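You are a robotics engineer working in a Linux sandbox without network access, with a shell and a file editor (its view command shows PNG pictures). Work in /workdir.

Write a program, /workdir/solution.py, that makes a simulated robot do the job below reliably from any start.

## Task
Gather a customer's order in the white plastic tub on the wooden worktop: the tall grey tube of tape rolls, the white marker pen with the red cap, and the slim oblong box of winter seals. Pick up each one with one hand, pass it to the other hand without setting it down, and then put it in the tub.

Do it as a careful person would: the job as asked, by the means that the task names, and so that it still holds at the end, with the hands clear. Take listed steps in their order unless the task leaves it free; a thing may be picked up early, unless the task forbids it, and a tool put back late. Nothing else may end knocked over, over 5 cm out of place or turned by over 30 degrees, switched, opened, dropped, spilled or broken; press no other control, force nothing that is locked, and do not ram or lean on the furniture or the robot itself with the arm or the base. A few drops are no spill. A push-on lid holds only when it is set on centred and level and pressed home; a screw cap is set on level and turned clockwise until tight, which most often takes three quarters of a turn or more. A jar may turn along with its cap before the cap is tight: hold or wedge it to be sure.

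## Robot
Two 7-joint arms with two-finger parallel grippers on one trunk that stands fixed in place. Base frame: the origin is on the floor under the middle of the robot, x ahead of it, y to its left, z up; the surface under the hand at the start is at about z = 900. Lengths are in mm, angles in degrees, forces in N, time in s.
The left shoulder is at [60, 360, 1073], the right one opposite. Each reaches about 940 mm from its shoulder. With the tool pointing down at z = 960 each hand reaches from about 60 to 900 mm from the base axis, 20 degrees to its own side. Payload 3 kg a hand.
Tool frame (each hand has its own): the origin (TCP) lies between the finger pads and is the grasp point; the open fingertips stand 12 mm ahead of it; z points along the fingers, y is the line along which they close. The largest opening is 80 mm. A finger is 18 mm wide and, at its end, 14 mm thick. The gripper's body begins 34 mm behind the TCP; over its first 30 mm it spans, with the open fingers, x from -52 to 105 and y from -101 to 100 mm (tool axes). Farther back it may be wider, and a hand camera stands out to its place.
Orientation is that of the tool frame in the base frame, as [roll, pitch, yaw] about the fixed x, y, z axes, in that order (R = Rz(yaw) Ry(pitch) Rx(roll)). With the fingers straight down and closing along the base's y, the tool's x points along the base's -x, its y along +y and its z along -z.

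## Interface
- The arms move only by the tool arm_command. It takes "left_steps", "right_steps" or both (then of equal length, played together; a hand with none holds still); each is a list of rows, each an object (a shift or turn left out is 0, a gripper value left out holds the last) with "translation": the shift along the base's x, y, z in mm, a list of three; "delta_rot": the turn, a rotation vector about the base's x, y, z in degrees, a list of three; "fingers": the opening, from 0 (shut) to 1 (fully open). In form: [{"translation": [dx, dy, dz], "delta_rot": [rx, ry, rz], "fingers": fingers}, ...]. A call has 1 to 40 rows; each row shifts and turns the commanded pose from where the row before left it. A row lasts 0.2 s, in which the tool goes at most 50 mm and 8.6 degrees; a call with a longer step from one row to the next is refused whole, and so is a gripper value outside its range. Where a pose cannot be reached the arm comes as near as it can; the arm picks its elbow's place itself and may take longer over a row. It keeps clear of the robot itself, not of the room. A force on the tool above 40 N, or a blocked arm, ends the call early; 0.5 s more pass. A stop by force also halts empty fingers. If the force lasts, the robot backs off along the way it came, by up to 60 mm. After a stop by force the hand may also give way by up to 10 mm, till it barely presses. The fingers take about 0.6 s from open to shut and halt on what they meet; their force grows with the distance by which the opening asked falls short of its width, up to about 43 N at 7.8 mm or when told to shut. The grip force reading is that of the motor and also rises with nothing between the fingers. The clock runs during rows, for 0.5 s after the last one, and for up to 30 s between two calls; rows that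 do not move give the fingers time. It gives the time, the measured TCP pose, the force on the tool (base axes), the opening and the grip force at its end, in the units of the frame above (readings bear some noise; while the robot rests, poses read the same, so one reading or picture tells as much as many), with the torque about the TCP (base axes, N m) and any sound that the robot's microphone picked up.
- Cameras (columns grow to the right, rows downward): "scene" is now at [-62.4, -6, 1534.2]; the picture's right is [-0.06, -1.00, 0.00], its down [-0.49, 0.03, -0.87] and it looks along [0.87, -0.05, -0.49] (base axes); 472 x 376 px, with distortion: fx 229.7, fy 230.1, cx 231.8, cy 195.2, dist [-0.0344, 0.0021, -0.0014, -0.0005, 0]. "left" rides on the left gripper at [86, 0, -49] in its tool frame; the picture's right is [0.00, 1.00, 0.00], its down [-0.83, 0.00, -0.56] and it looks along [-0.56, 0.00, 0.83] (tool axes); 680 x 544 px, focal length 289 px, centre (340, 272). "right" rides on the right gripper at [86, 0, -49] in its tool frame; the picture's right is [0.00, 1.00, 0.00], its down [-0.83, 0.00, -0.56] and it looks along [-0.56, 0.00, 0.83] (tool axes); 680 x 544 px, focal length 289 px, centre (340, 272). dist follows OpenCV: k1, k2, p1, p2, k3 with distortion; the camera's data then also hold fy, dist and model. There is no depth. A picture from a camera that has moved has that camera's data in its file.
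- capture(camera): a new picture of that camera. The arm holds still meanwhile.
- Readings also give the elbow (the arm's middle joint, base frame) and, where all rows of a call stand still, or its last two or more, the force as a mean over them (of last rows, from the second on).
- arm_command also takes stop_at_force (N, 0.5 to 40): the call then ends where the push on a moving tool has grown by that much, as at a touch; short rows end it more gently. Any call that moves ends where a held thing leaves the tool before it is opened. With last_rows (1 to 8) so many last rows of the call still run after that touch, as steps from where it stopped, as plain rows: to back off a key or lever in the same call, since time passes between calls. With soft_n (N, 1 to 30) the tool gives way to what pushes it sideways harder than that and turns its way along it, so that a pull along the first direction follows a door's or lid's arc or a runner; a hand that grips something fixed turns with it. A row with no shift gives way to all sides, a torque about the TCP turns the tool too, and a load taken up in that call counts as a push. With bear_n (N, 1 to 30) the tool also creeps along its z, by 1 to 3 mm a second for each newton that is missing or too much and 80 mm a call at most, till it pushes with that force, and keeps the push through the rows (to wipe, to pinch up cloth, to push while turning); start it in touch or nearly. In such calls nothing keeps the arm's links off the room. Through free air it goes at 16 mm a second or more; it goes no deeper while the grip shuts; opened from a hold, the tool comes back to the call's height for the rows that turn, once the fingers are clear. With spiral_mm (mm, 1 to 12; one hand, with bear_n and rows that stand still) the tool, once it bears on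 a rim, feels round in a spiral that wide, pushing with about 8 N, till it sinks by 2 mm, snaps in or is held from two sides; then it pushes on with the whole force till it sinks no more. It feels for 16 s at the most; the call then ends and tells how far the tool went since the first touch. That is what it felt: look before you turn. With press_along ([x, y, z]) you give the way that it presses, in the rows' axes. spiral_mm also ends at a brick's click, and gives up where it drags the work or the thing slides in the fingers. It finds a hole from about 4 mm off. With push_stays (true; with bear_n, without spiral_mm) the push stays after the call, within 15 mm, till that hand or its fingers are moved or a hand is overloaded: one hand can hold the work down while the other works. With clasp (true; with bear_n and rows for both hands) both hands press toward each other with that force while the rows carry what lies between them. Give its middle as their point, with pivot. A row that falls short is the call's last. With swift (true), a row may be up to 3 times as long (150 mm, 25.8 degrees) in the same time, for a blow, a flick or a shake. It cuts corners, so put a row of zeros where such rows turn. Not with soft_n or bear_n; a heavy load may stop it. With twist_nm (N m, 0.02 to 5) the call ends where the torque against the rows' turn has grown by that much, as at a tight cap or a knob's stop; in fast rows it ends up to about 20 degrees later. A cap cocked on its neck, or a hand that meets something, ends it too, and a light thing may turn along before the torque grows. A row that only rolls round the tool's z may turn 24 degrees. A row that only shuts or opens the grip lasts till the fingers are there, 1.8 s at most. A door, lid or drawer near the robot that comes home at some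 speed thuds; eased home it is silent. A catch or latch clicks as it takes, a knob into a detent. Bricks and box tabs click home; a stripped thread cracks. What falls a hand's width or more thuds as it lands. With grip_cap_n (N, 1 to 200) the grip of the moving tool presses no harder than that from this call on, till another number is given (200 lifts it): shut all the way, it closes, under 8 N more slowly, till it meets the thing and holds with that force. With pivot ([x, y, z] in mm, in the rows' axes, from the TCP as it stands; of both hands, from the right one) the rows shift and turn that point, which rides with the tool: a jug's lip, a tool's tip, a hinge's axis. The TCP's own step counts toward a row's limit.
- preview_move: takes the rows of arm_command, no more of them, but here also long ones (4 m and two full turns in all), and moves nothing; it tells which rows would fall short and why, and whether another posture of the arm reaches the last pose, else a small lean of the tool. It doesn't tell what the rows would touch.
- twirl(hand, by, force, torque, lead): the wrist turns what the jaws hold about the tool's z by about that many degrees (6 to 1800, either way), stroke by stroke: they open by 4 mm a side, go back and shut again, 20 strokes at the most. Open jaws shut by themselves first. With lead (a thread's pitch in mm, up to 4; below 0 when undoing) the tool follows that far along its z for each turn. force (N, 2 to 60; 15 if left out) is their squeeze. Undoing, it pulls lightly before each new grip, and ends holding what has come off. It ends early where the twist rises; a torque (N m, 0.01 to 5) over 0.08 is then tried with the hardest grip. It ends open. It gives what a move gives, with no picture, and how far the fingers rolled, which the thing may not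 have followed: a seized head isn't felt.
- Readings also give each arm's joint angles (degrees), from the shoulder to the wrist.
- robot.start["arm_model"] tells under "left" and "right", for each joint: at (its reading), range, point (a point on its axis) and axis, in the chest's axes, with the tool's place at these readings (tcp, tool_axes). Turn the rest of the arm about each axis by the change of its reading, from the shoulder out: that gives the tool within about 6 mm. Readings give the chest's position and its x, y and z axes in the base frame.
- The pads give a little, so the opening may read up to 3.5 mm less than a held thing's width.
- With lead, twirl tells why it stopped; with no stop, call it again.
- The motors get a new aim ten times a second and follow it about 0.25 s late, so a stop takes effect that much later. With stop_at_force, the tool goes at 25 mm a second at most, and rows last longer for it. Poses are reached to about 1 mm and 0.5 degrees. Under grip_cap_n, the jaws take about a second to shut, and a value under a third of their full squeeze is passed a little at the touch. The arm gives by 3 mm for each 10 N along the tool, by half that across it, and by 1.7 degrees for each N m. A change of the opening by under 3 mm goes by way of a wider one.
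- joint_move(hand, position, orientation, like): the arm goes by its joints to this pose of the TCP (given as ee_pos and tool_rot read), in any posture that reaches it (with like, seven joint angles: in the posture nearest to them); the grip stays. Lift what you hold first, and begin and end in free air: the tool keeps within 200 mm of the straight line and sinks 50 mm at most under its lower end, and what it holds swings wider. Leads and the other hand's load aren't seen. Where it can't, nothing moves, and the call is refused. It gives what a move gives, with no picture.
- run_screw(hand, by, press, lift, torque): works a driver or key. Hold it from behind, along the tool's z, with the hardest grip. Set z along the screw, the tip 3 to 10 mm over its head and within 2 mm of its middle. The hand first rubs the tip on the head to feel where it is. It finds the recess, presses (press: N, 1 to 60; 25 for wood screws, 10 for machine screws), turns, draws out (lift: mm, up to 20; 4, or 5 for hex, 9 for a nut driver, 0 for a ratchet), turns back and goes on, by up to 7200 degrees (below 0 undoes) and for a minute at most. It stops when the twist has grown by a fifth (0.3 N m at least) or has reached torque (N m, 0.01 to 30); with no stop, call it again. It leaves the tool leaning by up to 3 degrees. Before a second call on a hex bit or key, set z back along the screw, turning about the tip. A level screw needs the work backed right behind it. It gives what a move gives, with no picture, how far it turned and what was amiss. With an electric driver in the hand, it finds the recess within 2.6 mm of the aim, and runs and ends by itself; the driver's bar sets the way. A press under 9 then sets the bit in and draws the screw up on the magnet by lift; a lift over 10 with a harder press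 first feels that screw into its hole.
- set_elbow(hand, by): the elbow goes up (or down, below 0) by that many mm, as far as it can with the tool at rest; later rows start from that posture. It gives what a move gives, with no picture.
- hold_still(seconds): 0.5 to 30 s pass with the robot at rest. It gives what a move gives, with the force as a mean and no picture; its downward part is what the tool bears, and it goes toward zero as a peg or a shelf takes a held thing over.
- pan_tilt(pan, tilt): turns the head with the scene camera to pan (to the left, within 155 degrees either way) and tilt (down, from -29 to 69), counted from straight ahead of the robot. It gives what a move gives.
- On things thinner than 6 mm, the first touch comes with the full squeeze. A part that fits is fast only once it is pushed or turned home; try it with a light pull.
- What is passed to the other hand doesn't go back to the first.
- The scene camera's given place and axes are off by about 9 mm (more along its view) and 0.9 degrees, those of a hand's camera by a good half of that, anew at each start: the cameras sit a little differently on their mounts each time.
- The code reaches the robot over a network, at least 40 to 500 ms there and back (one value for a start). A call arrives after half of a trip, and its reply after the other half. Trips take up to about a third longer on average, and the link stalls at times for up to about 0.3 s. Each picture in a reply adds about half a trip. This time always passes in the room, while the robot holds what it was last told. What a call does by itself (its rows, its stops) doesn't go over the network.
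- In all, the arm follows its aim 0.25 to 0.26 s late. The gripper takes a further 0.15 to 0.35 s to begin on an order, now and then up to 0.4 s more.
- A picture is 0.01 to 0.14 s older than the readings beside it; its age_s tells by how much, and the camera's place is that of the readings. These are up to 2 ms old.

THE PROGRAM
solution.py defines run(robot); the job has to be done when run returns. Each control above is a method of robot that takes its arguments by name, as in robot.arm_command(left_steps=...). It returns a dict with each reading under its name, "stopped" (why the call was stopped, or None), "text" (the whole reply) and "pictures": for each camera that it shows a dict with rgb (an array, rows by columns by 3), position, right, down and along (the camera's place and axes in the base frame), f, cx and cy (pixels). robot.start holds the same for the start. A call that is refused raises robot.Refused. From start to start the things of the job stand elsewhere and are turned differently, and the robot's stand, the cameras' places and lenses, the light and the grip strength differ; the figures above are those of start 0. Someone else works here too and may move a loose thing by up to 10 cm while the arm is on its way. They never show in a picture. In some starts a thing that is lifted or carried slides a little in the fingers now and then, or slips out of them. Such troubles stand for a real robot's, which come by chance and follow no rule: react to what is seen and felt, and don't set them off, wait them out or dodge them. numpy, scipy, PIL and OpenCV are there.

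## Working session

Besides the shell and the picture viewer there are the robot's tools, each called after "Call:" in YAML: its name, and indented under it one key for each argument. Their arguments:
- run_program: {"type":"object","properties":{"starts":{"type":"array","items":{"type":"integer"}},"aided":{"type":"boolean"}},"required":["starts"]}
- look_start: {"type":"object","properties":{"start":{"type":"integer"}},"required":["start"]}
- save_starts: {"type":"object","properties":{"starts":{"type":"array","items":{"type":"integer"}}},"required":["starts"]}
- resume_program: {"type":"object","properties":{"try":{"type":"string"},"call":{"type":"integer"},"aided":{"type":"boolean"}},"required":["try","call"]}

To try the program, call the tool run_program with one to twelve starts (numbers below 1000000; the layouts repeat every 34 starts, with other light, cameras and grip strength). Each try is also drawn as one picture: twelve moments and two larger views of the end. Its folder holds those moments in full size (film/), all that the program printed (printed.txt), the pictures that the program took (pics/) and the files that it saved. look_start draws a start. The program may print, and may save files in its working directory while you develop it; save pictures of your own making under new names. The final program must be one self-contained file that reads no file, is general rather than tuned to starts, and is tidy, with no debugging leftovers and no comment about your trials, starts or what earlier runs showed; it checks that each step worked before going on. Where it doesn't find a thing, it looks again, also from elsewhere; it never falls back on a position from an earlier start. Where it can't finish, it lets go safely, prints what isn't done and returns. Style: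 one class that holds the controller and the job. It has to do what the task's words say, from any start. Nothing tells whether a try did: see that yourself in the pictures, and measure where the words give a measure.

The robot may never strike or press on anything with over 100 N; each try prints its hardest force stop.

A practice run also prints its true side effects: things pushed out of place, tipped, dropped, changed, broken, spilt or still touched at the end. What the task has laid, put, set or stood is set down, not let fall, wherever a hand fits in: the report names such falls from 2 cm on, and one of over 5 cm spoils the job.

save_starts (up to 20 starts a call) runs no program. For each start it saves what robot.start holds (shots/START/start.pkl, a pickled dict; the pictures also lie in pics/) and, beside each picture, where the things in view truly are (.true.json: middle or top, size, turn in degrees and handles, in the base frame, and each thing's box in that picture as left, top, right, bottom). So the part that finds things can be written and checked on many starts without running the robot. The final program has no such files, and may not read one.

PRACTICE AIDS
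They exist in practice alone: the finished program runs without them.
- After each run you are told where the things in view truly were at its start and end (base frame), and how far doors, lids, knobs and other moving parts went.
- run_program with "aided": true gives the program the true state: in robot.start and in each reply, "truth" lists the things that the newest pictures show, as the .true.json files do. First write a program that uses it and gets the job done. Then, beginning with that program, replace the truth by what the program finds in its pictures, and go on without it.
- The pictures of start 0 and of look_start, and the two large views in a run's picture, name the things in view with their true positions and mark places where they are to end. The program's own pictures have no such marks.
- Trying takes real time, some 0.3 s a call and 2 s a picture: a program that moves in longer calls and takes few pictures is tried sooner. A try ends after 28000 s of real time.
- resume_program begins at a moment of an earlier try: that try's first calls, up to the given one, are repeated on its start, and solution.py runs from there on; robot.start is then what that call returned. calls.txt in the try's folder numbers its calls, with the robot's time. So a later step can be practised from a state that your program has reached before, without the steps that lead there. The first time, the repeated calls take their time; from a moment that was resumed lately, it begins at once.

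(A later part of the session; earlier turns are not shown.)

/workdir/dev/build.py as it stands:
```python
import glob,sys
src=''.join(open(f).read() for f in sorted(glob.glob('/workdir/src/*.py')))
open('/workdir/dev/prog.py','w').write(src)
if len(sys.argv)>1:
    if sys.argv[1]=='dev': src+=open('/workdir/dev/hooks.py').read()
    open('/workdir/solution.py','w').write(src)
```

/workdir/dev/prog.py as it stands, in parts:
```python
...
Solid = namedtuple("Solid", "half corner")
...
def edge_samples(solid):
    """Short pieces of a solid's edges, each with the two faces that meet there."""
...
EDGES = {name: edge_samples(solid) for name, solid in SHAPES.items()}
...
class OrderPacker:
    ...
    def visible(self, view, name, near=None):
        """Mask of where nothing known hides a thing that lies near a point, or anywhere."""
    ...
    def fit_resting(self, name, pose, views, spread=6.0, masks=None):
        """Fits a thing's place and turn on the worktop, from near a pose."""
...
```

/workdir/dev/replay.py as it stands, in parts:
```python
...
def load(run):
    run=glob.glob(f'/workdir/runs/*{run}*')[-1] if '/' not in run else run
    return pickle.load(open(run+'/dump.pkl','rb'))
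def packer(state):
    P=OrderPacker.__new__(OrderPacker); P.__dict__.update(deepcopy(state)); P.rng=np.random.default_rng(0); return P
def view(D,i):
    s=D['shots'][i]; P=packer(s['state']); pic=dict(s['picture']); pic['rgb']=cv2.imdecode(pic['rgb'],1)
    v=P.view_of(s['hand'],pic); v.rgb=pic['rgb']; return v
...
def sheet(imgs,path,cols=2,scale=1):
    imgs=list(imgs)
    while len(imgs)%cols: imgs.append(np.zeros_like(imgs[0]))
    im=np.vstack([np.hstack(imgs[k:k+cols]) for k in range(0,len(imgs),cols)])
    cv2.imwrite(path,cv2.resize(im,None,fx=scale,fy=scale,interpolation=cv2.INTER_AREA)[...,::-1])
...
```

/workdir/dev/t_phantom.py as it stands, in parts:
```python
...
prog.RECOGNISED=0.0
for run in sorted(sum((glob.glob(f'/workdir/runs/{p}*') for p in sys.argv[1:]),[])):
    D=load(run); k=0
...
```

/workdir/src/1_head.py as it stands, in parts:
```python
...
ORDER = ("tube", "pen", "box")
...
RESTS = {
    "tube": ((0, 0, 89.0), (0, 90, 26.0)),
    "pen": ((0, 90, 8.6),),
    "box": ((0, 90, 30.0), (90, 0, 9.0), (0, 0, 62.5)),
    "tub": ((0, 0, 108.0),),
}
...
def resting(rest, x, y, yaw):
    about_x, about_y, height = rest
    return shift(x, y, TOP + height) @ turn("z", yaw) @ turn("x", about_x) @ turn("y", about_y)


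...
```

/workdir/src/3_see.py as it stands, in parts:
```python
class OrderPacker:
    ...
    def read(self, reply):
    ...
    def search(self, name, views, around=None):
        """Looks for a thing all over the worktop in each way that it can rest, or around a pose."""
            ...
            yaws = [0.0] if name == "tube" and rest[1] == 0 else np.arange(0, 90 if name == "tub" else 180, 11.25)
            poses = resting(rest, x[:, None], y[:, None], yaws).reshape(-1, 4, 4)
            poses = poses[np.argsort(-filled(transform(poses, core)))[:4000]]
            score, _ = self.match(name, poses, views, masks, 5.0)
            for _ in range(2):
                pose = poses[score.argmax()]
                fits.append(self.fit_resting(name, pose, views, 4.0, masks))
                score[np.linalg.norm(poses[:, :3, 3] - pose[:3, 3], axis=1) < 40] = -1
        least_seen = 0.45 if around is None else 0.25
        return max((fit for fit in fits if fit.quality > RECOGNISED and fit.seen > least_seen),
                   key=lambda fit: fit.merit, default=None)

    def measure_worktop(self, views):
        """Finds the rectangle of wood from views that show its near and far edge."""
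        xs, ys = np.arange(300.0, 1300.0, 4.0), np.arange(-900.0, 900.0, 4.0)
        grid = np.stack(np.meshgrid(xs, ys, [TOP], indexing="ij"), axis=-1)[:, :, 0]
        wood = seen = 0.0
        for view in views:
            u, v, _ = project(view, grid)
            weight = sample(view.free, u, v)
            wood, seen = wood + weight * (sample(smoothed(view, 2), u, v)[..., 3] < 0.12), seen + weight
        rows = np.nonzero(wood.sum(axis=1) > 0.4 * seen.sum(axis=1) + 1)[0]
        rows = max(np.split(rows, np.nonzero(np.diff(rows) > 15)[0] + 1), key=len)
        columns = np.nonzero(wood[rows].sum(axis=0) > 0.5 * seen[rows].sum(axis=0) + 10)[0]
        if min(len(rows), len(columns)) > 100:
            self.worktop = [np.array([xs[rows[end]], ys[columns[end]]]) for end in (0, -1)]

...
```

View /workdir/runs/014_start46/film.png

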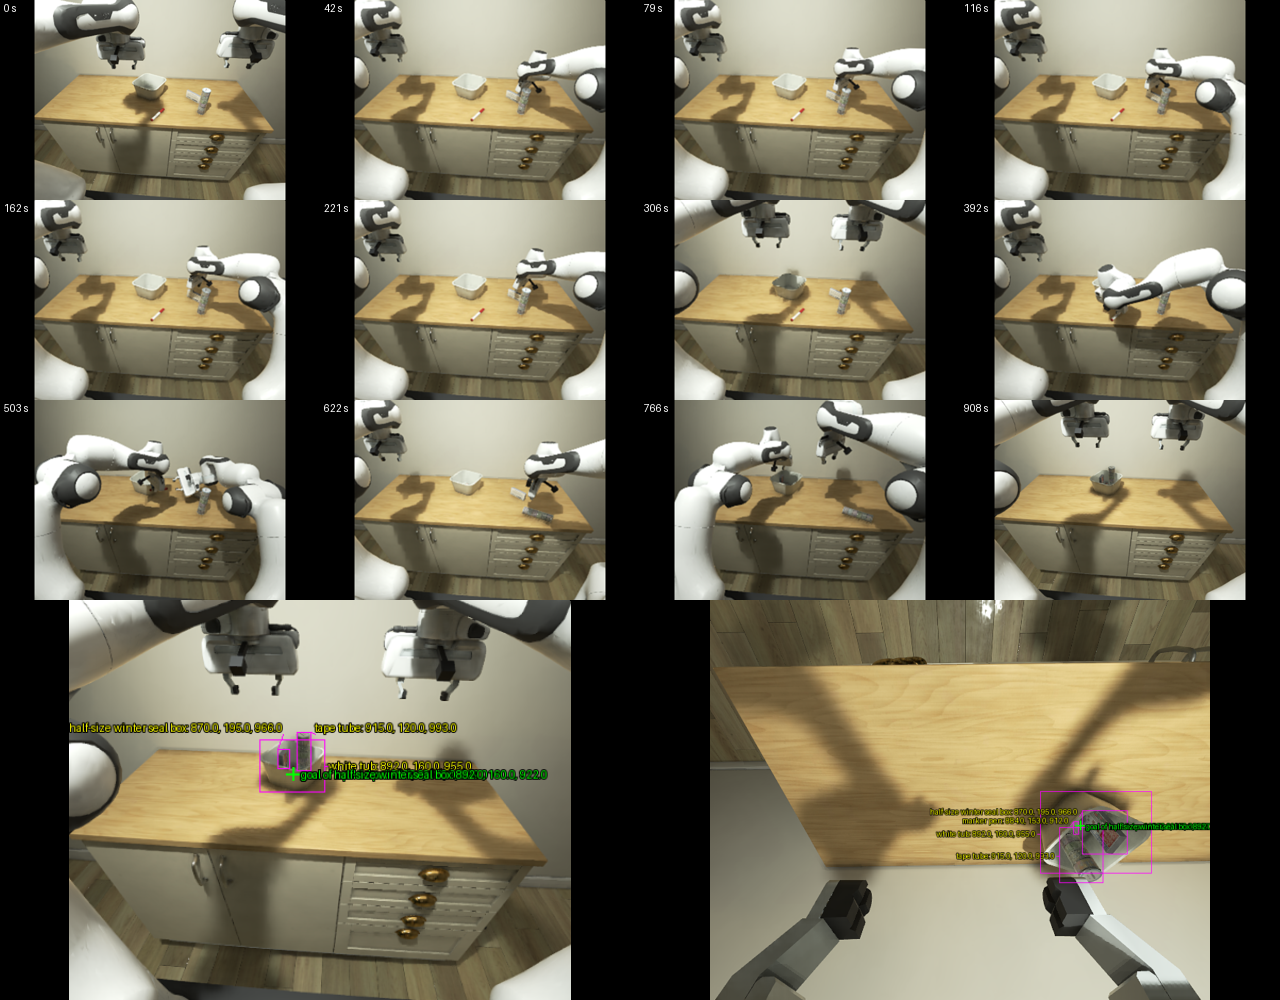

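```bash
cd /workdir/dev && export OPENBLAS_NUM_THREADS=1 && python3 replay.py 014_start46 0 1 2 3 && grep -v "try " ../runs/014_start46/log.txt | cut -c1-170 | tail -n +151 | grep -v "  near\|   fit tub "
```

```text
 373.8 c153 !! pick RuntimeError('the tube is not in the jaws')
 373.8 c153 == pick pen
 373.8 c153 packing pen right 0.1 2.5 [-29.2  60.6  -4.6  10.1 -33.   14.6  12.5  12.6]
 393.4 c156 set_elbow right 13.536098648891993 [19.8, 23.4, 27.6, 103.3, -23.9, 56.1, -88.8]
 393.4 c157   fit pen [35] q0.99 s0.98 err [ 1.4  2.3 -0.4] -0
 400.9 c161 gap right 0 -> 16.0 F [0.1, 0.2, -1.3] at [546.5  70.4 914.7]
 402.2 c163   fit pen [36] q1.07 s0.63 err [0.7 1.8 1.2] 0
 402.2 c163   fit pen [36] q0.88 s0.68 err [ 1.3  1.1 -5.7] 0
 402.2 c163 hold True change [-0.6 -0.6 -1.3] [-0.2  0.6 -0.2]
 402.2 c163 == hand_over
 402.2 c163 plan_pass 2.5 [615.6 257.1 982.8] [ 91.8  -2.5 -39.5] [ 669.2  281.3 1058.3] [-34.6  -9.9 -93.3]
 412.4 c169   fit pen [37, 38] q0.88 s0.83 err [-0.7  1.6 -2.6] 1
 412.4 c169   fit pen [37, 38] q0.87 s0.83 err [-0.4  1.7 -2.9] 1
 412.4 c169 hold True change [-1.3 -0.1  0.8] [ 0.1 -1.   0.4]
 419.5 c173   fit pen [39, 40] q0.87 s0.83 err [ 0.4  1.7 -4.1] 0
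 419.5 c173   fit pen [39, 40] q0.86 s0.83 err [ 0.5  1.5 -4.2] 1
 419.5 c173 hold True change [-0.8 -0.3  1.5] [ 0.2 -0.6 -0. ]
 423.7 c174 gap left 0 -> 17.2 F [0.2, 0.0, -0.3] at [ 673.2  279.5 1056. ]
 425.1 c175 gap right 40 -> 40.1 F [0.3, -0.9, 0.0] at [618.1 256.9 983.1]
 426.7 c176 == put
 438.4 c180 plan_put pen left 5.6 [-24.4  55.6  -7.2   8.2 -34.9  15.7  11.9  13.2]
 447.5 c182 STOP stopped in row 32 (left hand): the held thing left the tool; the commanded pose is now the measured one [[0.6, 0.6, -0.6]]
 448.8 c183 !! put RuntimeError('the pen slipped out')
 448.8 c183 == survey ('tub', 'tube', 'pen', 'box')
 458.4 c189   fit box [41, 42] q0.33 s0.97 err [-168.4  -15.    32.5] -46 BIG
 458.4 c189   fit tube [41, 42] q0.35 s1.00 err [197.2  14.3 -63. ] 90 BIG
 458.4 c189 search pen [41, 42] q0.84 s1.00 [710.8 202.8 908.6] err [-3.2  0.8 -1.4] 0
 458.4 c189 == pick pen
 458.4 c189 packing pen left 0.1 3.2 [-64.  -28.   -9.9  -3.7  -4.4  26.3  15.4   8. ]
 483.1 c194   fit pen [43] q1.00 s1.00 err [ 0.9 -0.4 -1.4] 1
 490.7 c198 gap left 0 -> 15.7 F [-0.5, 0.0, 1.3] at [691.2 232.7 915.8]
 492.1 c200   fit pen [44] q0.81 s0.66 err [ 0.8  0.2 -1.1] 1
 492.1 c200   fit pen [44] q0.84 s0.66 err [ 1.3 -0.1 -0.7] 1
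 492.1 c200 hold True change [0.8 0.1 0.3] [-0.1 -0.6 -0.4]
 492.1 c200 == hand_over
 492.1 c200 plan_pass 2.6 [ 672.5   79.5 1045.2] [ -2.9   2.5 -99.9] [ 720.     5.  1023.9] [-26.7  94.4 -19.2]
 505.7 c210   fit pen [45, 46] q0.77 s0.81 err [-0.7  1.  -1.5] 0
 505.7 c210   fit pen [45, 46] q0.72 s0.79 err [-0.4  1.6 -2.8] 1
 505.7 c210 hold True change [ 1.2 -0.2  0.3] [0.1 3.4 0.3]
 511.8 c214   fit pen [47, 48] q0.73 s0.82 err [-0.5  1.  -2. ] -0
 511.8 c214   fit pen [47, 48] q0.71 s0.83 err [-0.7  0.8 -2.1] 0
 511.8 c214 hold True change [-0.8  0.2  0.5] [0.4 0.1 0.4]
 514.7 c217   fit pen [49, 50] q0.72 s0.82 err [-0.4  0.7 -1.4] 0
 514.7 c217   fit pen [49, 50] q0.72 s0.82 err [-0.5  0.9 -1.3] 0
 514.7 c217 hold True change [-0.1 -0.2 -0.1] [-0.1 -0.8 -0.2]
 518.8 c218 gap right 0 -> 17.6 F [-3.4, -1.5, 0.4] at [ 718.     7.2 1021.2]
 520.2 c219 gap left 40 -> 39.7 F [-0.1, 0.2, -0.5] at [ 670.6   80.  1045.6]
 521.8 c220 == put
 526.6 c222 plan_put pen right 2.5 [-62.5 -21.5 -11.   -4.1 124.3 -28.3  13.2   8.7]
 542.0 c230   fit pen [51, 52] q0.60 s0.75 err [ 4.2  0.6 -1. ] -2
 542.0 c230   fit pen [51, 52] q0.60 s0.75 err [ 4.5  0.6 -1.1] -2
 542.0 c230 hold True change [-2.3  0.7  3.4] [-0.2  0.7  0.2]
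 542.0 c230 plan_put pen right 3.1 [-60.  -22.3 -10.7  -3.3 126.  -28.8  13.1   7.5]
 556.6 c234 STOP stopped in row 11 (right hand): the force on the tool changed by as much as was asked; the commanded pose now  [[-0.1, -0.5, 0.4]]
 559.5 c236 gap right 41 -> 41.5 F [-0.3, 0.6, 0.6] at [ 808.7  129.1 1020.9]
 562.7 c240 in tub pen [53, 54] none 54 [898.0, 926.0]
 562.7 c240 == pick box
 562.7 c240 packing box right 0.0 0.3 [-26.8  39.1  -6.9   1.    5.6  13.4  17.1   6.8]
 583.6 c245   fit box [55] q0.29 s1.00 err [-182.7  -19.1   32.5] -46 BIG
 583.6 c245   fit tube [55] q0.29 s0.89 err [244.9 107.9   0. ] 0 BIG
 583.6 c245 plan_grasp box right 0.0 [ 628.3 -263.1 1004.1] z [  -0.2    0.5 -100. ]
 588.5 c248   fit box [56] q0.25 s1.00 err [-177.5  -15.6   32.5] -46 BIG
 588.5 c248   fit tube [56] q0.24 s0.84 err [207.2  71.6   0. ] 0 BIG
 588.5 c248 !! pick RuntimeError('something has been moved')
 588.5 c248 == survey ('tub', 'tube', 'pen', 'box')
 595.9 c254   fit box [57, 58] q0.31 s0.80 err [-218.6  -25.6   32.5] -46 BIG
 595.9 c254 search tube [57, 58] q0.36 s1.00 [ 795.6 -261.1  926. ] err [204.6  69.9   0. ] 0 BIG
 595.9 c254 search pen [57, 58] none
 595.9 c254 == pick box
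 595.9 c254 packing box right 0.0 0.5 [-29.8  28.3  -4.6   0.6   3.1  14.2  15.7  10.3]
 621.9 c263   fit box [59] q0.39 s1.00 err [-216.7  -48.    32.5] -46 BIG
 621.9 c263   fit tube [59] q0.21 s1.00 err [216.1  73.8   0. ] 0 BIG
 621.9 c263 plan_grasp box right 0.1 [ 581.3 -318.1 1003.4] z [  -0.2   -1.3 -100. ]
 627.2 c266   fit box [60] q0.38 s1.00 err [-230.1  -95.9   32.5] -46 BIG
 627.2 c266   fit tube [60] q0.36 s0.69 err [237.7 108.4   0. ] 0 BIG
 627.2 c266 plan_grasp box right 0.1 [ 568.3 -379.9 1004.4] z [  -0.3   -1.3 -100. ]
 631.9 c269   fit box [61] q0.34 s1.00 err [-234.2 -126.2   32.5] -46 BIG
 631.9 c269 plan_grasp box right 0.1 [ 576.8 -370.2 1003.2] z [  -0.3   -1.5 -100. ]
 631.9 c269 !! pick RuntimeError('the box does not stay where it is')
 631.9 c269 == survey ('tub', 'tube', 'pen', 'box')
 641.4 c275   fit box [62, 63] q0.23 s0.54 err [-247.5 -114.    32.5] -46 BIG
 641.4 c275   fit tube [62, 63] q0.34 s1.00 err [240.2 107.9   0. ] 0 BIG
 641.4 c275 search pen [62, 63] none
 641.4 c275 == pick box
 641.4 c275 packing box right 0.0 0.4 [-22.7  47.4  -7.5   0.8   5.9  11.9  17.2   6.5]
 659.9 c280   fit box [64] q0.26 s1.00 err [-211.8  -52.8   32.5] -46 BIG
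 659.9 c280   fit tube [64] q0.27 s1.00 err [239.5 106.3   0. ] 0 BIG
 659.9 c280 !! pick RuntimeError('something has been moved')
 659.9 c280 == survey ('tub', 'tube', 'pen', 'box')
 668.2 c286   fit box [65, 66] q0.25 s0.62 err [-244.   -81.1   32.5] -46 BIG
 668.2 c286 search tube [65, 66] q0.63 s0.75 [ 589.1 -328.9  926. ] err [-1.9  2.1  0. ] 0
 668.2 c286 search pen [65, 66] none
 668.2 c286 search box [65, 66] q0.80 s1.00 [ 809.8 -241.9  930. ] err [-1.2  2.1  0. ] 1
 668.2 c286 == pick box
 668.2 c286 packing box right 0.0 0.5 [-18.5  33.4  -6.3   0.9   5.   12.5  16.4   9.5]
 691.0 c291   fit box [67] q0.92 s1.00 err [0.9 0.  0. ] 0
 698.5 c295 gap right 0 -> 17.5 F [-0.2, 0.1, 0.1] at [ 788.  -269.   939.5]
 700.0 c297   fit box [68] q0.80 s0.65 err [ 0.8  0.6 -2.1] 0
 700.0 c297   fit box [68] q0.80 s0.65 err [ 1.1  0.8 -3.1] 0
 700.0 c297 hold True change [-1.1 -0.6 -0.6] [ 0.3  4.4 -0.3]
 700.0 c297 == hand_over
 700.0 c297 plan_pass 3.5 [ 626.6  180.  1046.2] [ 32.    5.6 -94.6] [ 647.9  256.4 1021.6] [-14.6 -98.8  -4.5]
 714.6 c303   fit box [69, 70] q0.75 s0.77 err [ 0.2 -0.6  0.6] -1
 714.6 c303   fit box [69, 70] q0.76 s0.76 err [0.2 1.1 1.4] 1
 714.6 c303 hold True change [ 1.1 -0.  -2.3] [ 0.1 -0.5 -0.1]
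 720.4 c307   fit box [71, 72] q0.82 s0.74 err [ 1.3  0.1 -0.8] -1
 720.4 c307   fit box [71, 72] q0.82 s0.73 err [ 0.7 -0.4  0.3] -1
 720.4 c307 hold True change [-0.7 -0.2  1.5] [0.  0.1 0.4]
 723.6 c308 gap left 0 -> 17.2 F [-1.4, 0.3, 0.2] at [ 648.6  256.3 1022.8]
 724.9 c309 gap right 41 -> 41.1 F [-0.6, 0.5, 0.6] at [ 627.8  178.8 1046.3]
 726.7 c310 == put
 735.6 c313 joint_move right None [-4.2, 3.3, -12.9, 88.3, 1.5, 88.5, -17.4]
 735.6 c313 plan_put box left 0.3 [-21.3  33.7  -7.1   1.3   3.7  12.5  16.    8.1]
 747.6 c319   fit box [73, 74] q0.39 s0.81 err [ 0.3 -0.8 -0.1] 0
 747.6 c319   fit box [73, 74] q0.39 s0.82 err [ 0.2 -0.9  0. ] -0
 747.6 c319 hold True change [3.5 0.5 0. ] [ 0.2 -3.6 -0.1]
 747.6 c319 plan_put box left 0.5 [-23.5  35.8  -8.9   1.6   3.8  12.7  15.9   8.4]
 759.5 c321 STOP stopped in row 8 (left hand): the force on the tool changed by as much as was asked; the commanded pose now li [[0.3, -0.1, 0.7]]
 762.4 c323 gap left 41 -> 41.4 F [-0.2, 0.0, -0.1] at [ 859.4  197.7 1017.3]
 765.8 c327 in tub box [75, 76] q0.26 s0.69 [870.7 194.4 966.9] err [ 0.7 -0.6  0.9] 28 90 [904.0, 1029.0]
 765.8 c327 == check_result
 765.8 c327 == look_into_tub
 783.9 c335 in tub pen [77, 78] q0.23 s0.33 [796.5 133.8 965.6] err [-87.5 -17.2  53.6] -7 BIG 54 [898.0, 926.0]
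 783.9 c335 == survey
 791.2 c341   fit tube [79, 80] q0.63 s0.75 err [-3.4 -0.2  0. ] 0
 791.2 c341 search pen [79, 80] none
 791.2 c341 search box [79, 80] none
 791.2 c341 == pick tube
 791.2 c341 packing tube right 0.1 3.3 [ 18.3 -21.7  -2.7   0.2   2.8  31.1  14.1   8.9]
 808.6 c346   fit tube [81] q0.74 s0.87 err [0.7 0.1 0. ] 0
 816.9 c350 gap right 0 -> 51.5 F [-0.1, -0.1, -0.2] at [ 603.2 -304.4  931.6]
 818.3 c352   fit tube [82] q0.64 s0.63 err [-0.5 -1.3 -6.6] -2
 818.3 c352   fit tube [82] q0.72 s0.60 err [ 4.6  7.7 -4.8] -3 BIG
 818.3 c352 hold True change [0.  0.1 7.1] [-0.2  1.9  0.2]
 818.3 c352 == hand_over
 818.3 c352 plan_pass 3.2 [ 723.5 -220.1 1033.7] [ -7.4  84.8 -52.5] [ 634.5 -176.6 1069.8] [ 56.6 -10.2 -81.8]
 840.6 c359   fit tube [83, 84] q0.45 s0.71 err [-0.2  1.9 -2.1] -2
 840.6 c359   fit tube [83, 84] q0.52 s0.70 err [ 0.2  0.3 -0.8] -1
 840.6 c359 hold True change [-0.8 -0.3 -6.3] [ 0.4 -1.2 -0.3]
 846.4 c363   fit tube [85, 86] q0.57 s0.59 err [ 0.6  0.7 -0.9] -0
 846.4 c363   fit tube [85, 86] q0.57 s0.60 err [ 1.4  0.7 -1.3] 0
 846.4 c363 hold True change [ 0.5 -0.3 -0.1] [ 0.1 -0.8  0.1]
 850.4 c364 gap left 0 -> 52.3 F [2.5, 0.2, 2.1] at [ 634.4 -182.2 1071. ]
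 851.8 c365 gap right 76 -> 75.5 F [-0.2, -0.1, -1.1] at [ 721.  -220.2 1032.5]
 853.4 c366 == put
 857.4 c368 plan_put tube left 2.4 [ 26.6 -23.7  -2.6   0.7 141.2   7.3  10.3   8.7]
 878.1 c375   fit tube [87, 88] q0.35 s0.81 err [ 1.2 -0.   0.5] -0
 878.1 c375   fit tube [87, 88] q0.33 s0.80 err [ 2.4 -0.7  1.3] -1
 878.1 c375 hold True change [ 0.5  0.3 -0.9] [-0.1 -0.4 -0.1]
 878.1 c375 plan_put tube left 2.5 [ 26.  -24.3  -3.1   0.8 141.1   7.1  10.4   8.6]
 889.7 c376 STOP stopped in row 26 (left hand): the force on the tool changed by as much as was asked; the commanded pose now l [[-0.4, 0.3, 0.2]]
 891.2 c377 STOP stopped in row 4 (left hand): the force on the tool changed by as much as was asked; the commanded pose now li [[0.2, -1.6, 1.0]]
 895.8 c380 gap left 76 -> 75.9 F [-0.5, 0.1, -0.4] at [ 904.2  133.3 1081.3]
 898.9 c384 in tub tube [89, 90] q0.29 s0.77 [916.  119.6 993.1] err [ 1.  -0.4  0.1] 0 0 [904.0, 1082.0]
 898.9 c384 == check_result
 898.9 c384 == survey
 907.3 c390 search tube [91, 92] none
 907.3 c390 search pen [91, 92] none
 907.3 c390 search box [91, 92] none
```

View /workdir/pics/replay.png

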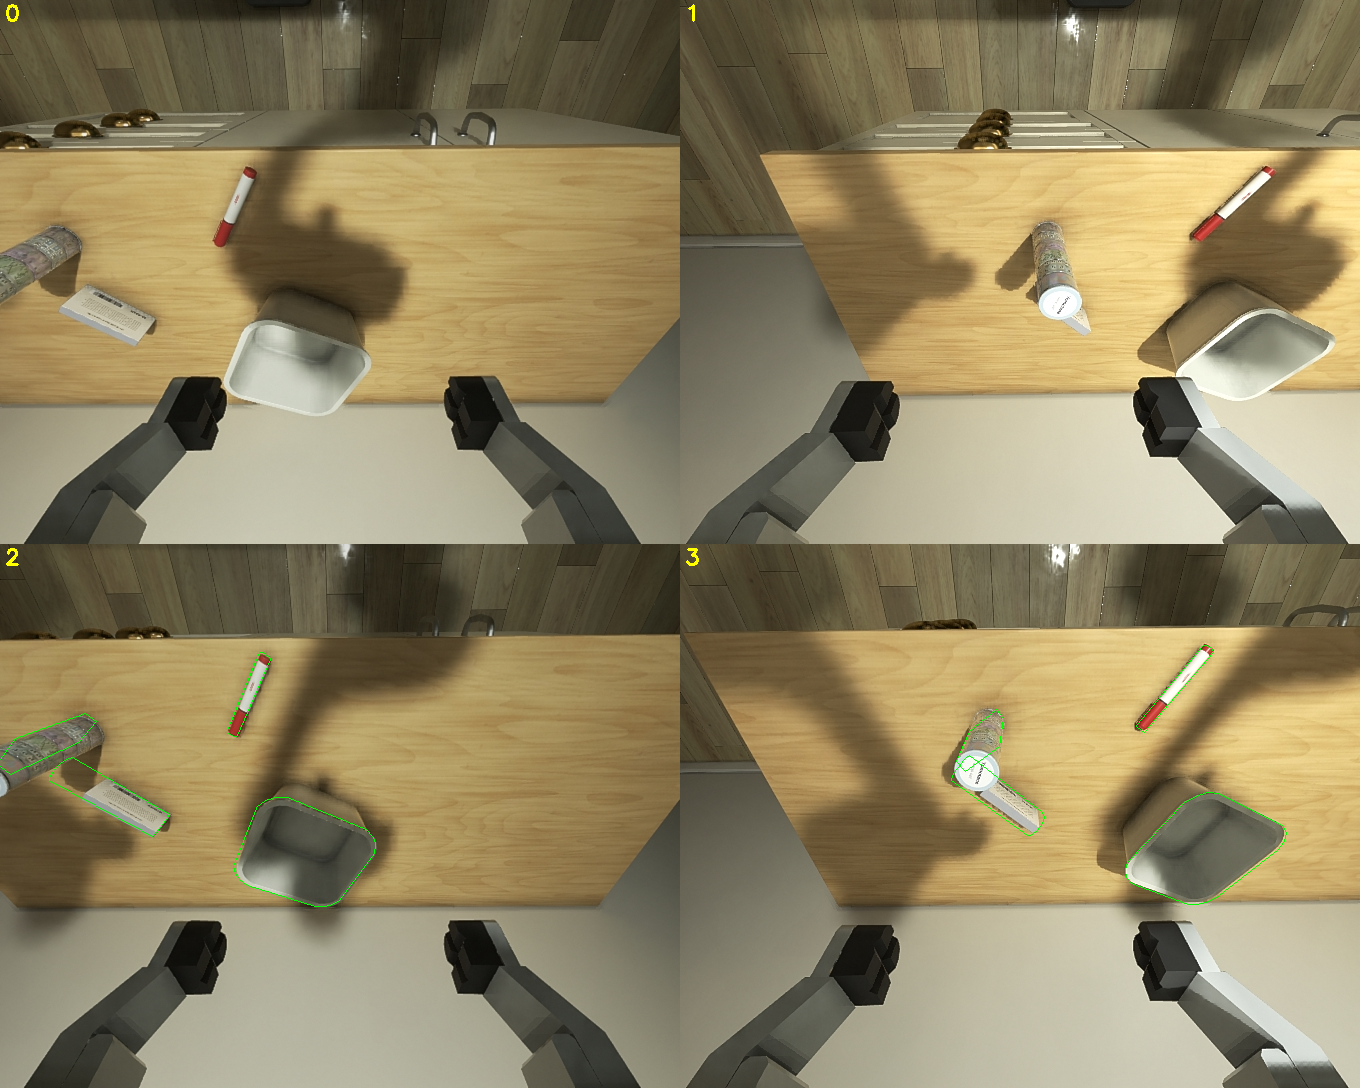

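```bash
cd /workdir/dev && export OPENBLAS_NUM_THREADS=1 && cat > t46.py <<'EOF'
from replay import *
D=load('014_start46')
vs=[view(D,i) for i in (2,3)]
e=[e for e in D['events'] if e['kind']=='search' and e['name']=='tube'][0]
P=packer(e['state']); t=e['truth']
true={'tube':resting(RESTS['tube'][0],*t['tube']['centre'][:2],0),'box':resting(RESTS['box'][0],*t['box']['centre'][:2],t['box']['yaw'])}
for n in true:
    ms=[P.visible(v,n) for v in vs]
    for v,m in zip(vs,ms):
        f=P.fit_resting(n,true[n],[v],4,[m]); print(n,f'q{f.quality:.2f} s{f.seen:.2f}',f.pose[:3,3]-t[n]['centre'])
    f=P.fit_resting(n,true[n],vs,4,ms); print(n,'joint',f'q{f.quality:.2f} s{f.seen:.2f} m{f.merit:.2f}',f.pose[:3,3]-t[n]['centre'])
out=[]
for v in vs:
    out.append(v.rgb); out.append(np.dstack([np.clip(v.layers[...,3]*600,0,255).astype(np.uint8)]*3))
sheet(out,'/workdir/pics/replay.png')
EOF
python3 t46.py; cd ..; grep "==\|!!\|packing\|STOP\|search" runs/014_start40/log.txt | cut -c1-150;  grep -B12 -A8 '!!' runs/014_start36/log.txt | cut -c1-190; cat runs/012_start7/printed.txt; ls runs/012_start7
```

```text
tube q0.62 s0.73 [2.1 2.  0. ]
tube q0.56 s1.00 [-3.7 -0.8  0. ]
tube joint q0.42 s0.86 m0.41 [ 2.7 -1.1  0. ]
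box q0.88 s1.00 [1.2 2.9 0. ]
box q0.72 s1.00 [-4.4 -0.6  0. ]
box joint q0.74 s1.00 m0.76 [0.  2.4 0. ]
   0.0 c0   == survey ('tub', 'tube', 'pen', 'box')
   4.7 c6   search tub [2, 3] q0.67 s0.77 [ 901.3  212.3 1008. ] err [ 2.3 -2.7  0. ] -1
   4.7 c6   search tube [2, 3] q0.65 s0.82 [ 900.6 -112.4  989. ] err [-1.4 -3.4  0. ] 0
   4.7 c6   search pen [2, 3] q0.87 s1.00 [603.1 -36.2 908.6] err [ 0.1 -3.2 -0.4] -0
   4.7 c6   search box [2, 3] q0.73 s1.00 [ 866.  -226.2  930. ] err [-0.  -3.2  0. ] -1
   4.7 c6   == pick tube
   4.7 c6   packing tube right 2.6 3.3 [ 23.3 -16.8  -3.    0.7  -1.   29.1  14.7  10.4]
  41.9 c16  == hand_over
  49.2 c18  STOP stopped in row 20 (right hand): the held thing left the tool; the commanded pose is now the measured one [[1.0, 0.8, -0.2]]
  50.4 c19  !! hand_over RuntimeError('the tube slipped out')
  50.4 c19  == survey ('tub', 'tube', 'pen', 'box')
  57.5 c25  search tube [6, 7] q0.69 s0.99 [ 768.5 -210.   926. ] err [ 0.5 -3.   0. ] 0
  57.5 c25  == pick tube
  57.5 c25  packing tube right 0.9 3.4 [11.8 -9.1 -2.9 -0.2  6.5 29.4 14.7  8.7]
  90.8 c36  == hand_over
 113.6 c49  == put
 145.2 c61  STOP stopped in row 8 (left hand): the force on the tool changed by as much as was asked; the commanded pose now li [[0.3, -0.6, 0.5]]
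 153.7 c68  == pick pen
 153.7 c68  packing pen right 0.0 2.7 [-66.6  36.7 -10.1   6.7 -24.   -8.7  10.2  10.6]
 183.0 c83  == hand_over
 207.8 c96  == put
 240.2 c110 STOP stopped in row 8 (left hand): the force on the tool changed by as much as was asked; the commanded pose now li [[0.2, -0.3, 0.5]]
 247.2 c117 == pick box
 247.2 c117 packing box right 0.5 1.0 [-41.3  11.   -8.1  -4.   37.8  14.   12.7   8.3]
 269.1 c128 == hand_over
 275.5 c130 STOP stopped in row 17 (right hand): the held thing left the tool; the commanded pose is now the measured one [[0.3, 1.0, -0.1]]
 276.6 c131 !! hand_over RuntimeError('the box slipped out')
 276.6 c131 == survey ('tub', 'tube', 'pen', 'box')
 283.7 c137 search tube [30, 31] q0.32 s1.00 [807.7 -90.2 926. ] err [-106.3 -289.2  -67. ] 90 BIG
 283.7 c137 search pen [30, 31] none
 283.7 c137 search box [30, 31] none
 296.7 c143 search pen [32, 33] none
 296.7 c143 search box [32, 33] none
 306.7 c149 search pen [34, 35] none
 306.7 c149 search box [34, 35] none
 316.6 c155 search tube [36, 37] none
 316.6 c155 search pen [36, 37] none
 316.6 c155 search box [36, 37] q0.88 s1.00 [779.7 -86.3 930. ] err [ 0.7 -2.3  0. ] -1
 316.6 c155 == look_into_tub
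 336.3 c163 == pick box
 336.3 c163 packing box right 0.0 1.3 [-33.9  15.5 -12.2  -6.7  39.9  11.9  15.8   7.6]
 359.6 c176 == hand_over
 389.2 c197 == put
 427.6 c215 STOP stopped in row 8 (left hand): the force on the tool changed by as much as was asked; the commanded pose now li [[0.1, 0.4, 0.8]]
 434.8 c222 == check_result
 434.8 c222 == survey
 444.4 c232 search tube [54, 55] none
 444.4 c232 search pen [54, 55] none
 444.4 c232 search box [54, 55] none
 116.2 c55  in tub tube [14, 15] q0.40 s0.81 [813.6 128.4 993.5] err [ 2.6 -1.6  0.5] 1 180 [904.0, 1082.0]
 116.2 c55  == pick pen
 116.2 c55      try grasp pen left 0.1 [639.6 -52.8 915. ] z [-11.5 -10.2 -98.8]
 116.2 c55      try grasp pen right 0.0 [639.5 -52.8 915. ] z [-11.2  -9.9 -98.9]
 116.2 c55      try grasp box left 1162.3 [ 903.6 -192.1  941.1] z [ 71.9 -42.7 -54.8]
 116.2 c55      try grasp box right 2.1 [ 916.3 -271.4  939.2] z [ 38.7  18.  -90.4]
 116.2 c55      try put pen left 2.0 [-46.9  59.7  -7.4   9.7 -38.3 -14.9  10.1   4.4]
 116.2 c55      try put box left 0.1 [-25.7  30.8   0.5   0.3  11.3  10.6  17.    2.2]
 116.2 c55  packing pen right 0.0 2.0 [-46.9  59.7  -7.4   9.7 -38.3 -14.9  10.1   4.4]
 130.3 c60    fit pen [16] q1.01 s0.96 err [-0.3  0.8 -0.4] -1
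 130.3 c60    near pen [16] q1.01 s0.96 [607.7 -81.2 908.6] err [-0.3  0.8 -0.4] -1
 134.6 c62  STOP stopped in row 10 (right hand): the force on the tool changed by as much as was asked; the commanded pose now  [[0.6, 0.0, 1.4]]
 135.8 c63  !! pick RuntimeError('the way to the pen is not free')
 135.8 c63  == survey ('tub', 'tube', 'pen', 'box')
 142.6 c69    fit tub [17, 18] q0.80 s1.00 err [ 2. -2.  0.] -0
 142.6 c69    near tub [17, 18] q0.85 s0.84 [ 774.9  173.  1008. ] err [ 1.9 -2.   0. ] -0
 142.6 c69    fit pen [17, 18] q0.34 s1.00 err [17.4 15.4 -0.4] -1 BIG
 142.6 c69    near pen [17, 18] q0.95 s1.00 [560.1 -71.5 908.6] err [ 1.1 -0.5 -0.4] -0
 142.6 c69    fit box [17, 18] q0.84 s1.00 err [ 2.2 -4.   0. ] -0
 142.6 c69    near box [17, 18] q0.84 s1.00 [ 912.1 -242.9  930. ] err [ 2.1 -3.9  0. ] -0
 142.6 c69  search tube [17, 18] none
Setback with the pen: the pen slipped out.
Setback with the pen: the pen slipped out.
Setback with the pen: the pen has slid to the fingertips.
Setback with the pen: the pen has slid to the fingertips.
Setback with the pen: the pen slipped out.
Setback with the box: the box slipped out.
Setback with the tube: something has been moved.
Setback with the tube: something has been moved.
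Setback with the tube: something has been moved.
Setback with the tube: the tube cannot be taken and put in the tub from where it is.
Setback with the tube: the tube cannot be taken and put in the tub from where it is.
Setback with the tube: the tube cannot be taken and put in the tub from where it is.
Setback with the tube: something has been moved.
Setback with the tube: the tube cannot be taken and put in the tub from where it is.
Not done: the tube is not in the tub.
time 1403.9 pics 133 calls 587 cpu 686
calls.txt
dump.pkl
film
film.png
log.txt
pics
printed.txt
solution.py
```

View /workdir/pics/replay.png

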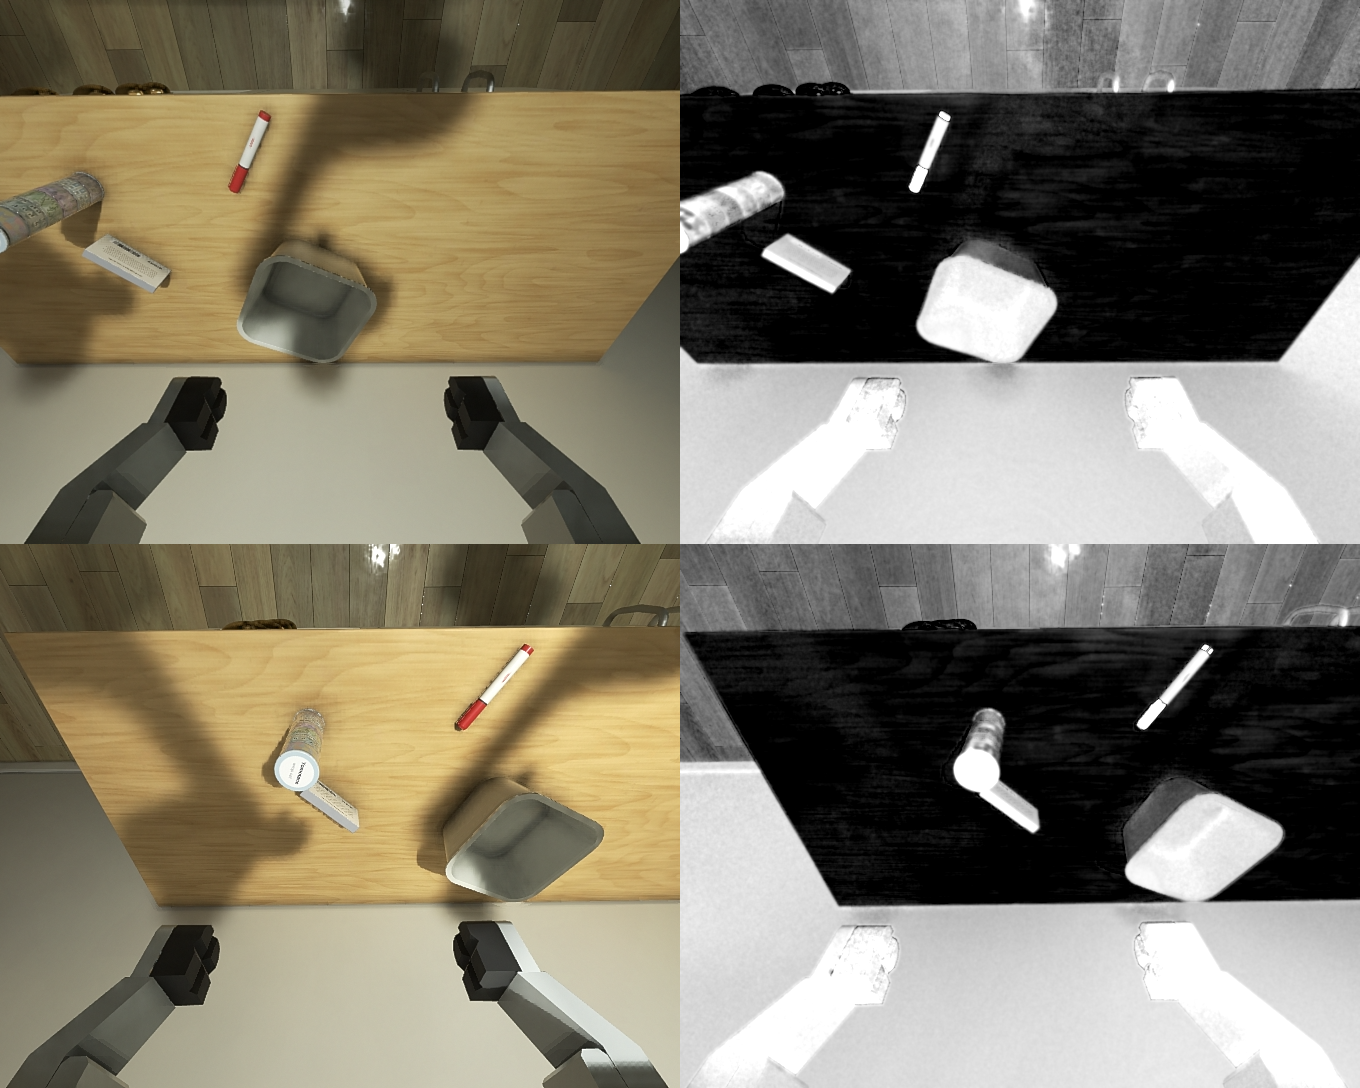

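```bash
cd /workdir/dev && export OPENBLAS_NUM_THREADS=1 && cat > t_rad.py <<'EOF'
from replay import *
import prog
cases=[]
for run in sorted(glob.glob('/workdir/runs/014*'))[:12]:
    D=load(run); P=packer(D['shots'][4]['state'])
    t=D['shots'][2]['truth']
    P.places={'tub':P.places['tub']}
    for i in (2,3,4):
        cases.append((P,view(D,i),resting(RESTS['tube'][0],*t['tube']['centre'][:2],0),i))
for r,h in ((26,89),(25,89),(24,89),(23,89),(25,88),(24,88),(24,90)):
    prog.EDGES['tube']=edge_samples(Solid((r,r,h),r)); q={2:[],3:[],4:[]}; E=[]
    for P,v,pose,i in cases:
        f=P.fit_resting('tube',pose,[v],4); 
        if f.seen>0.5: q[i].append(f.quality); E.append(np.linalg.norm((f.pose-pose)[:3,3]))
    print(r,h,{i:(np.mean(x).round(2),np.min(x).round(2)) for i,x in q.items()},np.mean(E).round(2),flush=True)
EOF
python3 t_rad.py; cat zoom.py; python3 zoom.py 014_start46 tube 3 81 83 84; cat t_start.py; ls ../shots | wc -l
```

```text
26 89 {2: (np.float64(0.63), np.float64(0.53)), 3: (np.float64(0.65), np.float64(0.56)), 4: (np.float64(0.63), np.float64(0.53))} 2.38
25 89 {2: (np.float64(0.64), np.float64(0.56)), 3: (np.float64(0.6), np.float64(0.46)), 4: (np.float64(0.63), np.float64(0.57))} 2.52
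24 89 {2: (np.float64(0.61), np.float64(0.52)), 3: (np.float64(0.49), np.float64(0.36)), 4: (np.float64(0.5), np.float64(0.42))} 3.42
23 89 {2: (np.float64(0.57), np.float64(0.49)), 3: (np.float64(0.44), np.float64(0.3)), 4: (np.float64(0.45), np.float64(0.34))} 4.67
25 88 {2: (np.float64(0.63), np.float64(0.56)), 3: (np.float64(0.57), np.float64(0.41)), 4: (np.float64(0.57), np.float64(0.52))} 2.77
24 88 {2: (np.float64(0.6), np.float64(0.5)), 3: (np.float64(0.48), np.float64(0.35)), 4: (np.float64(0.48), np.float64(0.39))} 3.91
24 90 {2: (np.float64(0.62), np.float64(0.52)), 3: (np.float64(0.51), np.float64(0.37)), 4: (np.float64(0.55), np.float64(0.51))} 3.09
"""zoomed overlays: python3 zoom.py RUN name idx... (green fit, red truth)"""
from replay import *
D=load(sys.argv[1]); name=sys.argv[2]; out=[]
for i in map(int,sys.argv[3:]):
    v=view(D,i); pose=None
    for e in D['events']:
        if i in e['views']:
            if e.get('name')==name and e.get('fit'): pose=e['fit'].pose
            if 'pose' in e and e['state']['held'].name==name: pose=e['pose']
    t=D['shots'][i]['truth'][name]; true=pose.copy(); true[:3,3]=t['centre']
    u,w,d=project(v,transform(pose,corners_of(SHAPES[name]))); c=np.array([(u.min()+u.max())/2,(w.min()+w.max())/2]); h=max(np.ptp(u),np.ptp(w))/2+30; h=min(h,300)
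    k=300/h; M=np.array([[k,0,300-k*c[0]],[0,k,300-k*c[1]]]); img=cv2.warpAffine(v.rgb,M,(600,600),flags=cv2.INTER_CUBIC)
    for p,col in ((pose,(0,255,0)),(true,(0,0,255))):
        u,w,d=project(v,transform(p,corners_of(SHAPES[name]))); cv2.polylines(img,[cv2.convexHull((np.c_[u,w,np.ones(len(u))]@M.T).astype(np.int32))],True,col,1)
    cv2.putText(img,str(i),(5,20),0,0.7,(255,255,0),2); out.append(img)
    print(i,D['shots'][i]['hand'],D['shots'][i]['state']['mount'][D['shots'][i]['hand']][:3,3])
sheet(out,'/workdir/pics/replay.png',cols=2)
3 right [ 0.3 -1.9  2.4]
81 right [ 0.3 -1.9  2.4]
83 left [ 1.8 -4.4 -4.5]
84 right [ 0.3 -1.9  2.4]
import sys,pickle,json,time,types
sys.path.insert(0,'/workdir/dev')
from prog import *
np.set_printoptions(suppress=True,precision=1,linewidth=170)
NM={'tape tube':'tube','white tub':'tub','marker pen':'pen','half-size winter seal box':'box'}
def err(name,pose,t):
    d=pose[:3,3]-t['centre']
    if name=='tub': d[2]=0; a=np.degrees(np.arctan2(pose[1,0],pose[0,0])); e=(a-t['yaw']+45)%90-45
    elif name=='tube': e=0
    else: a=np.degrees(np.arctan2(pose[1,2],pose[0,2])); e=(a-t['yaw']+90)%180-90
    return d,e
if __name__=='__main__':
  E=[]
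  for i in map(int,sys.argv[1:]) if len(sys.argv)>1 else range(34):
    s=pickle.load(open(f'shots/{i}/start.pkl','rb'))
    th={}
    for c in ['scene','left','right']:
        for t in json.load(open(f'shots/{i}/pics/000_{c}.true.json'))['things']: th[NM[t['name']]]=t
    P=OrderPacker(types.SimpleNamespace(start=s)); t0=time.time()
    ok=[P.calibrate(h,s['pictures'][h]) for h in OTHER]
    views=[P.view_of(h,s['pictures'][h]) for h in OTHER]
    P.measure_worktop(views)
    line=f'{i} {"" if all(ok) else ok} {np.ravel(P.worktop).astype(int)}'
    for n in('tub','tube','pen','box'):
        f=P.search(n,views); P.places[n]=f.pose
        d,e=err(n,f.pose,th[n]); E.append([*d,e])
        line+=f' | {n} {np.linalg.norm(d):.1f} {e:.0f} q{f.quality:.2f} s{f.seen:.2f}'
    print(line,f'{time.time()-t0:.1f}s',flush=True)
  E=np.array(E).reshape(-1,4,4); print(np.median(E,axis=0), np.median(np.abs(E),axis=0))
34
```

View /workdir/pics/replay.png

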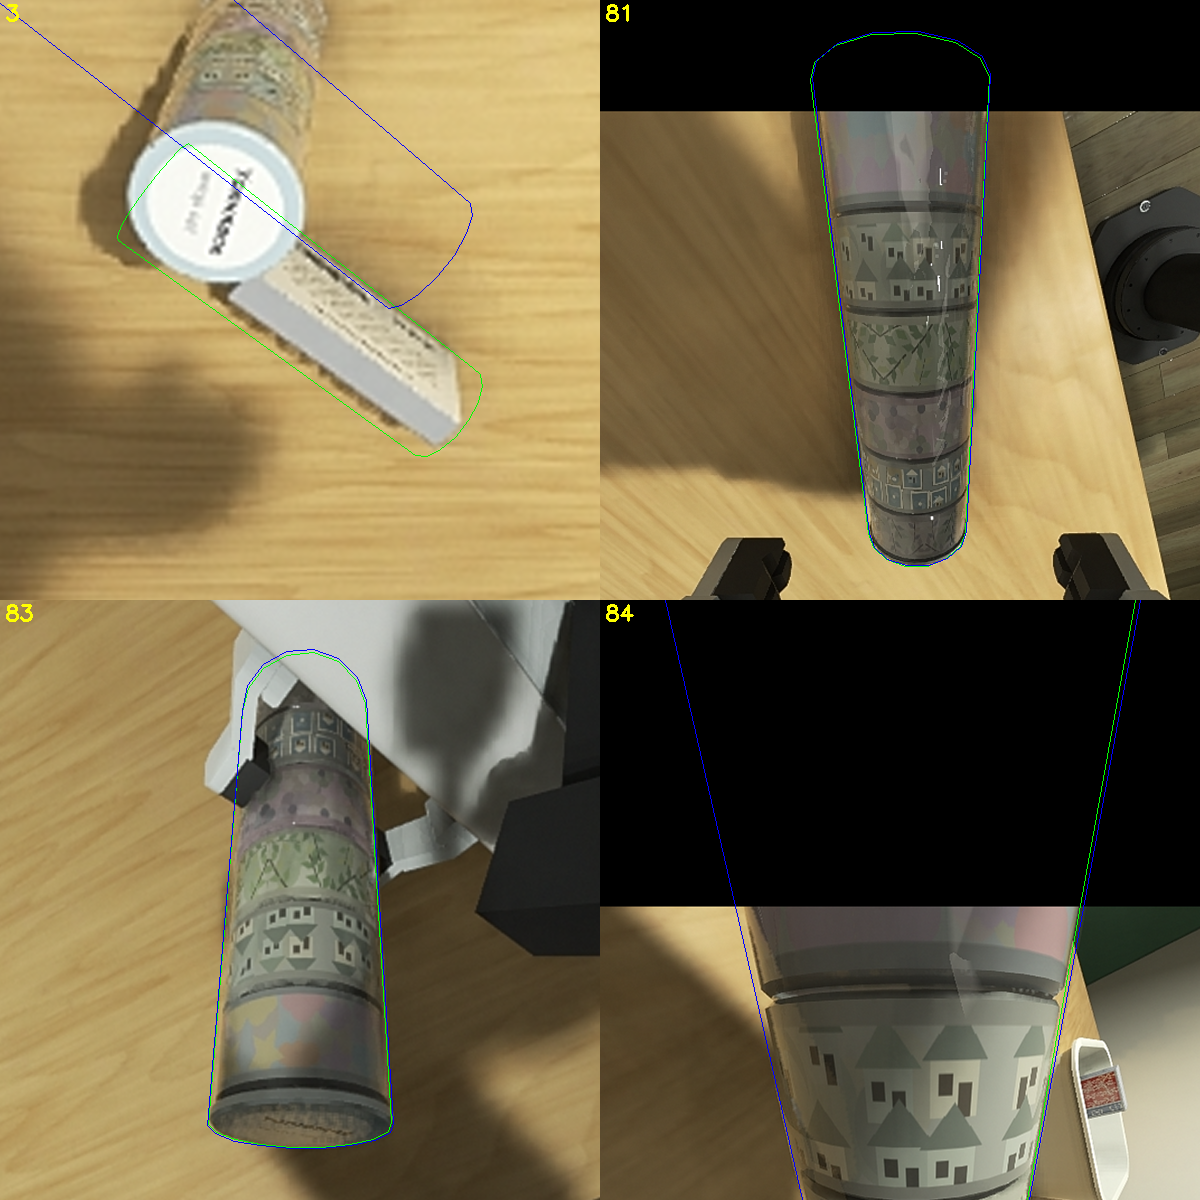

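```bash
cd /workdir && python3 - <<'EOF'
s=open('src/3_see.py').read()
a=s.index('        least_seen = 0.45 if around is None else 0.25')
b=s.index('    def measure_worktop')
open('/tmp/3_see_backup.py','w').write(s)
open('src/3_see.py','w').write(s[:a]+'        self.cands = fits\n'+s[a:])
EOF
python3 dev/build.py; cp /tmp/3_see_backup.py src/3_see.py; cd dev; cat > t_cands.py <<'EOF'
"""collect candidates for every recorded survey"""
from replay import *
out=[]
for run in sorted(sum((glob.glob(f'/workdir/runs/{p}*') for p in sys.argv[2:]),[])):
    D=load(run); done=[]
    for e in D['events']:
        if e['kind']!='search' or e.get('around',1) is not None or e['name']=='tub' or e['views'] in done: continue
        if len(done)>7: break
        done.append(e['views'])
        P=packer(e['state']); vs=[view(D,i) for i in e['views']]
        if 'tub' not in P.places: continue
        t=e['truth']
        intub=[n for n in ORDER if n in t and np.linalg.norm(np.subtract(t[n]['centre'],t['tub']['centre'])[:2])<105]
        if len(intub)==3 and len(done)>2: continue
        P.packed=set(intub); P.places={n:p for n,p in P.places.items() if n=='tub' or n in intub and np.linalg.norm(p[:3,3]-t[n]['centre'])<30}
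        P.packed&=set(P.places)
        c={}
        for n in ORDER:
            P.search(n,vs); c[n]=P.cands
        out.append(dict(run=run,views=e['views'],state={k:x for k,x in P.__dict__.items() if k not in('cands','rng')},truth=t,cands=c,intub=intub))
    print(run,len(out),flush=True)
pickle.dump(out,open(sys.argv[1],'wb'))
EOF
export OPENBLAS_NUM_THREADS=1; (timeout 570 python3 t_cands.py c1.pkl 014 > f1.txt 2>&1 & timeout 570 python3 t_cands.py c2.pkl 008 012 013 > f2.txt 2>&1; wait); tail -n3 f1.txt f2.txt
```

```text
==> f1.txt <==
/workdir/runs/014_start47 30
/workdir/runs/014_start48 32
/workdir/runs/014_start49 34

==> f2.txt <==
/workdir/runs/012_start7 23
/workdir/runs/012_start9 25
/workdir/runs/013_start28 27
```

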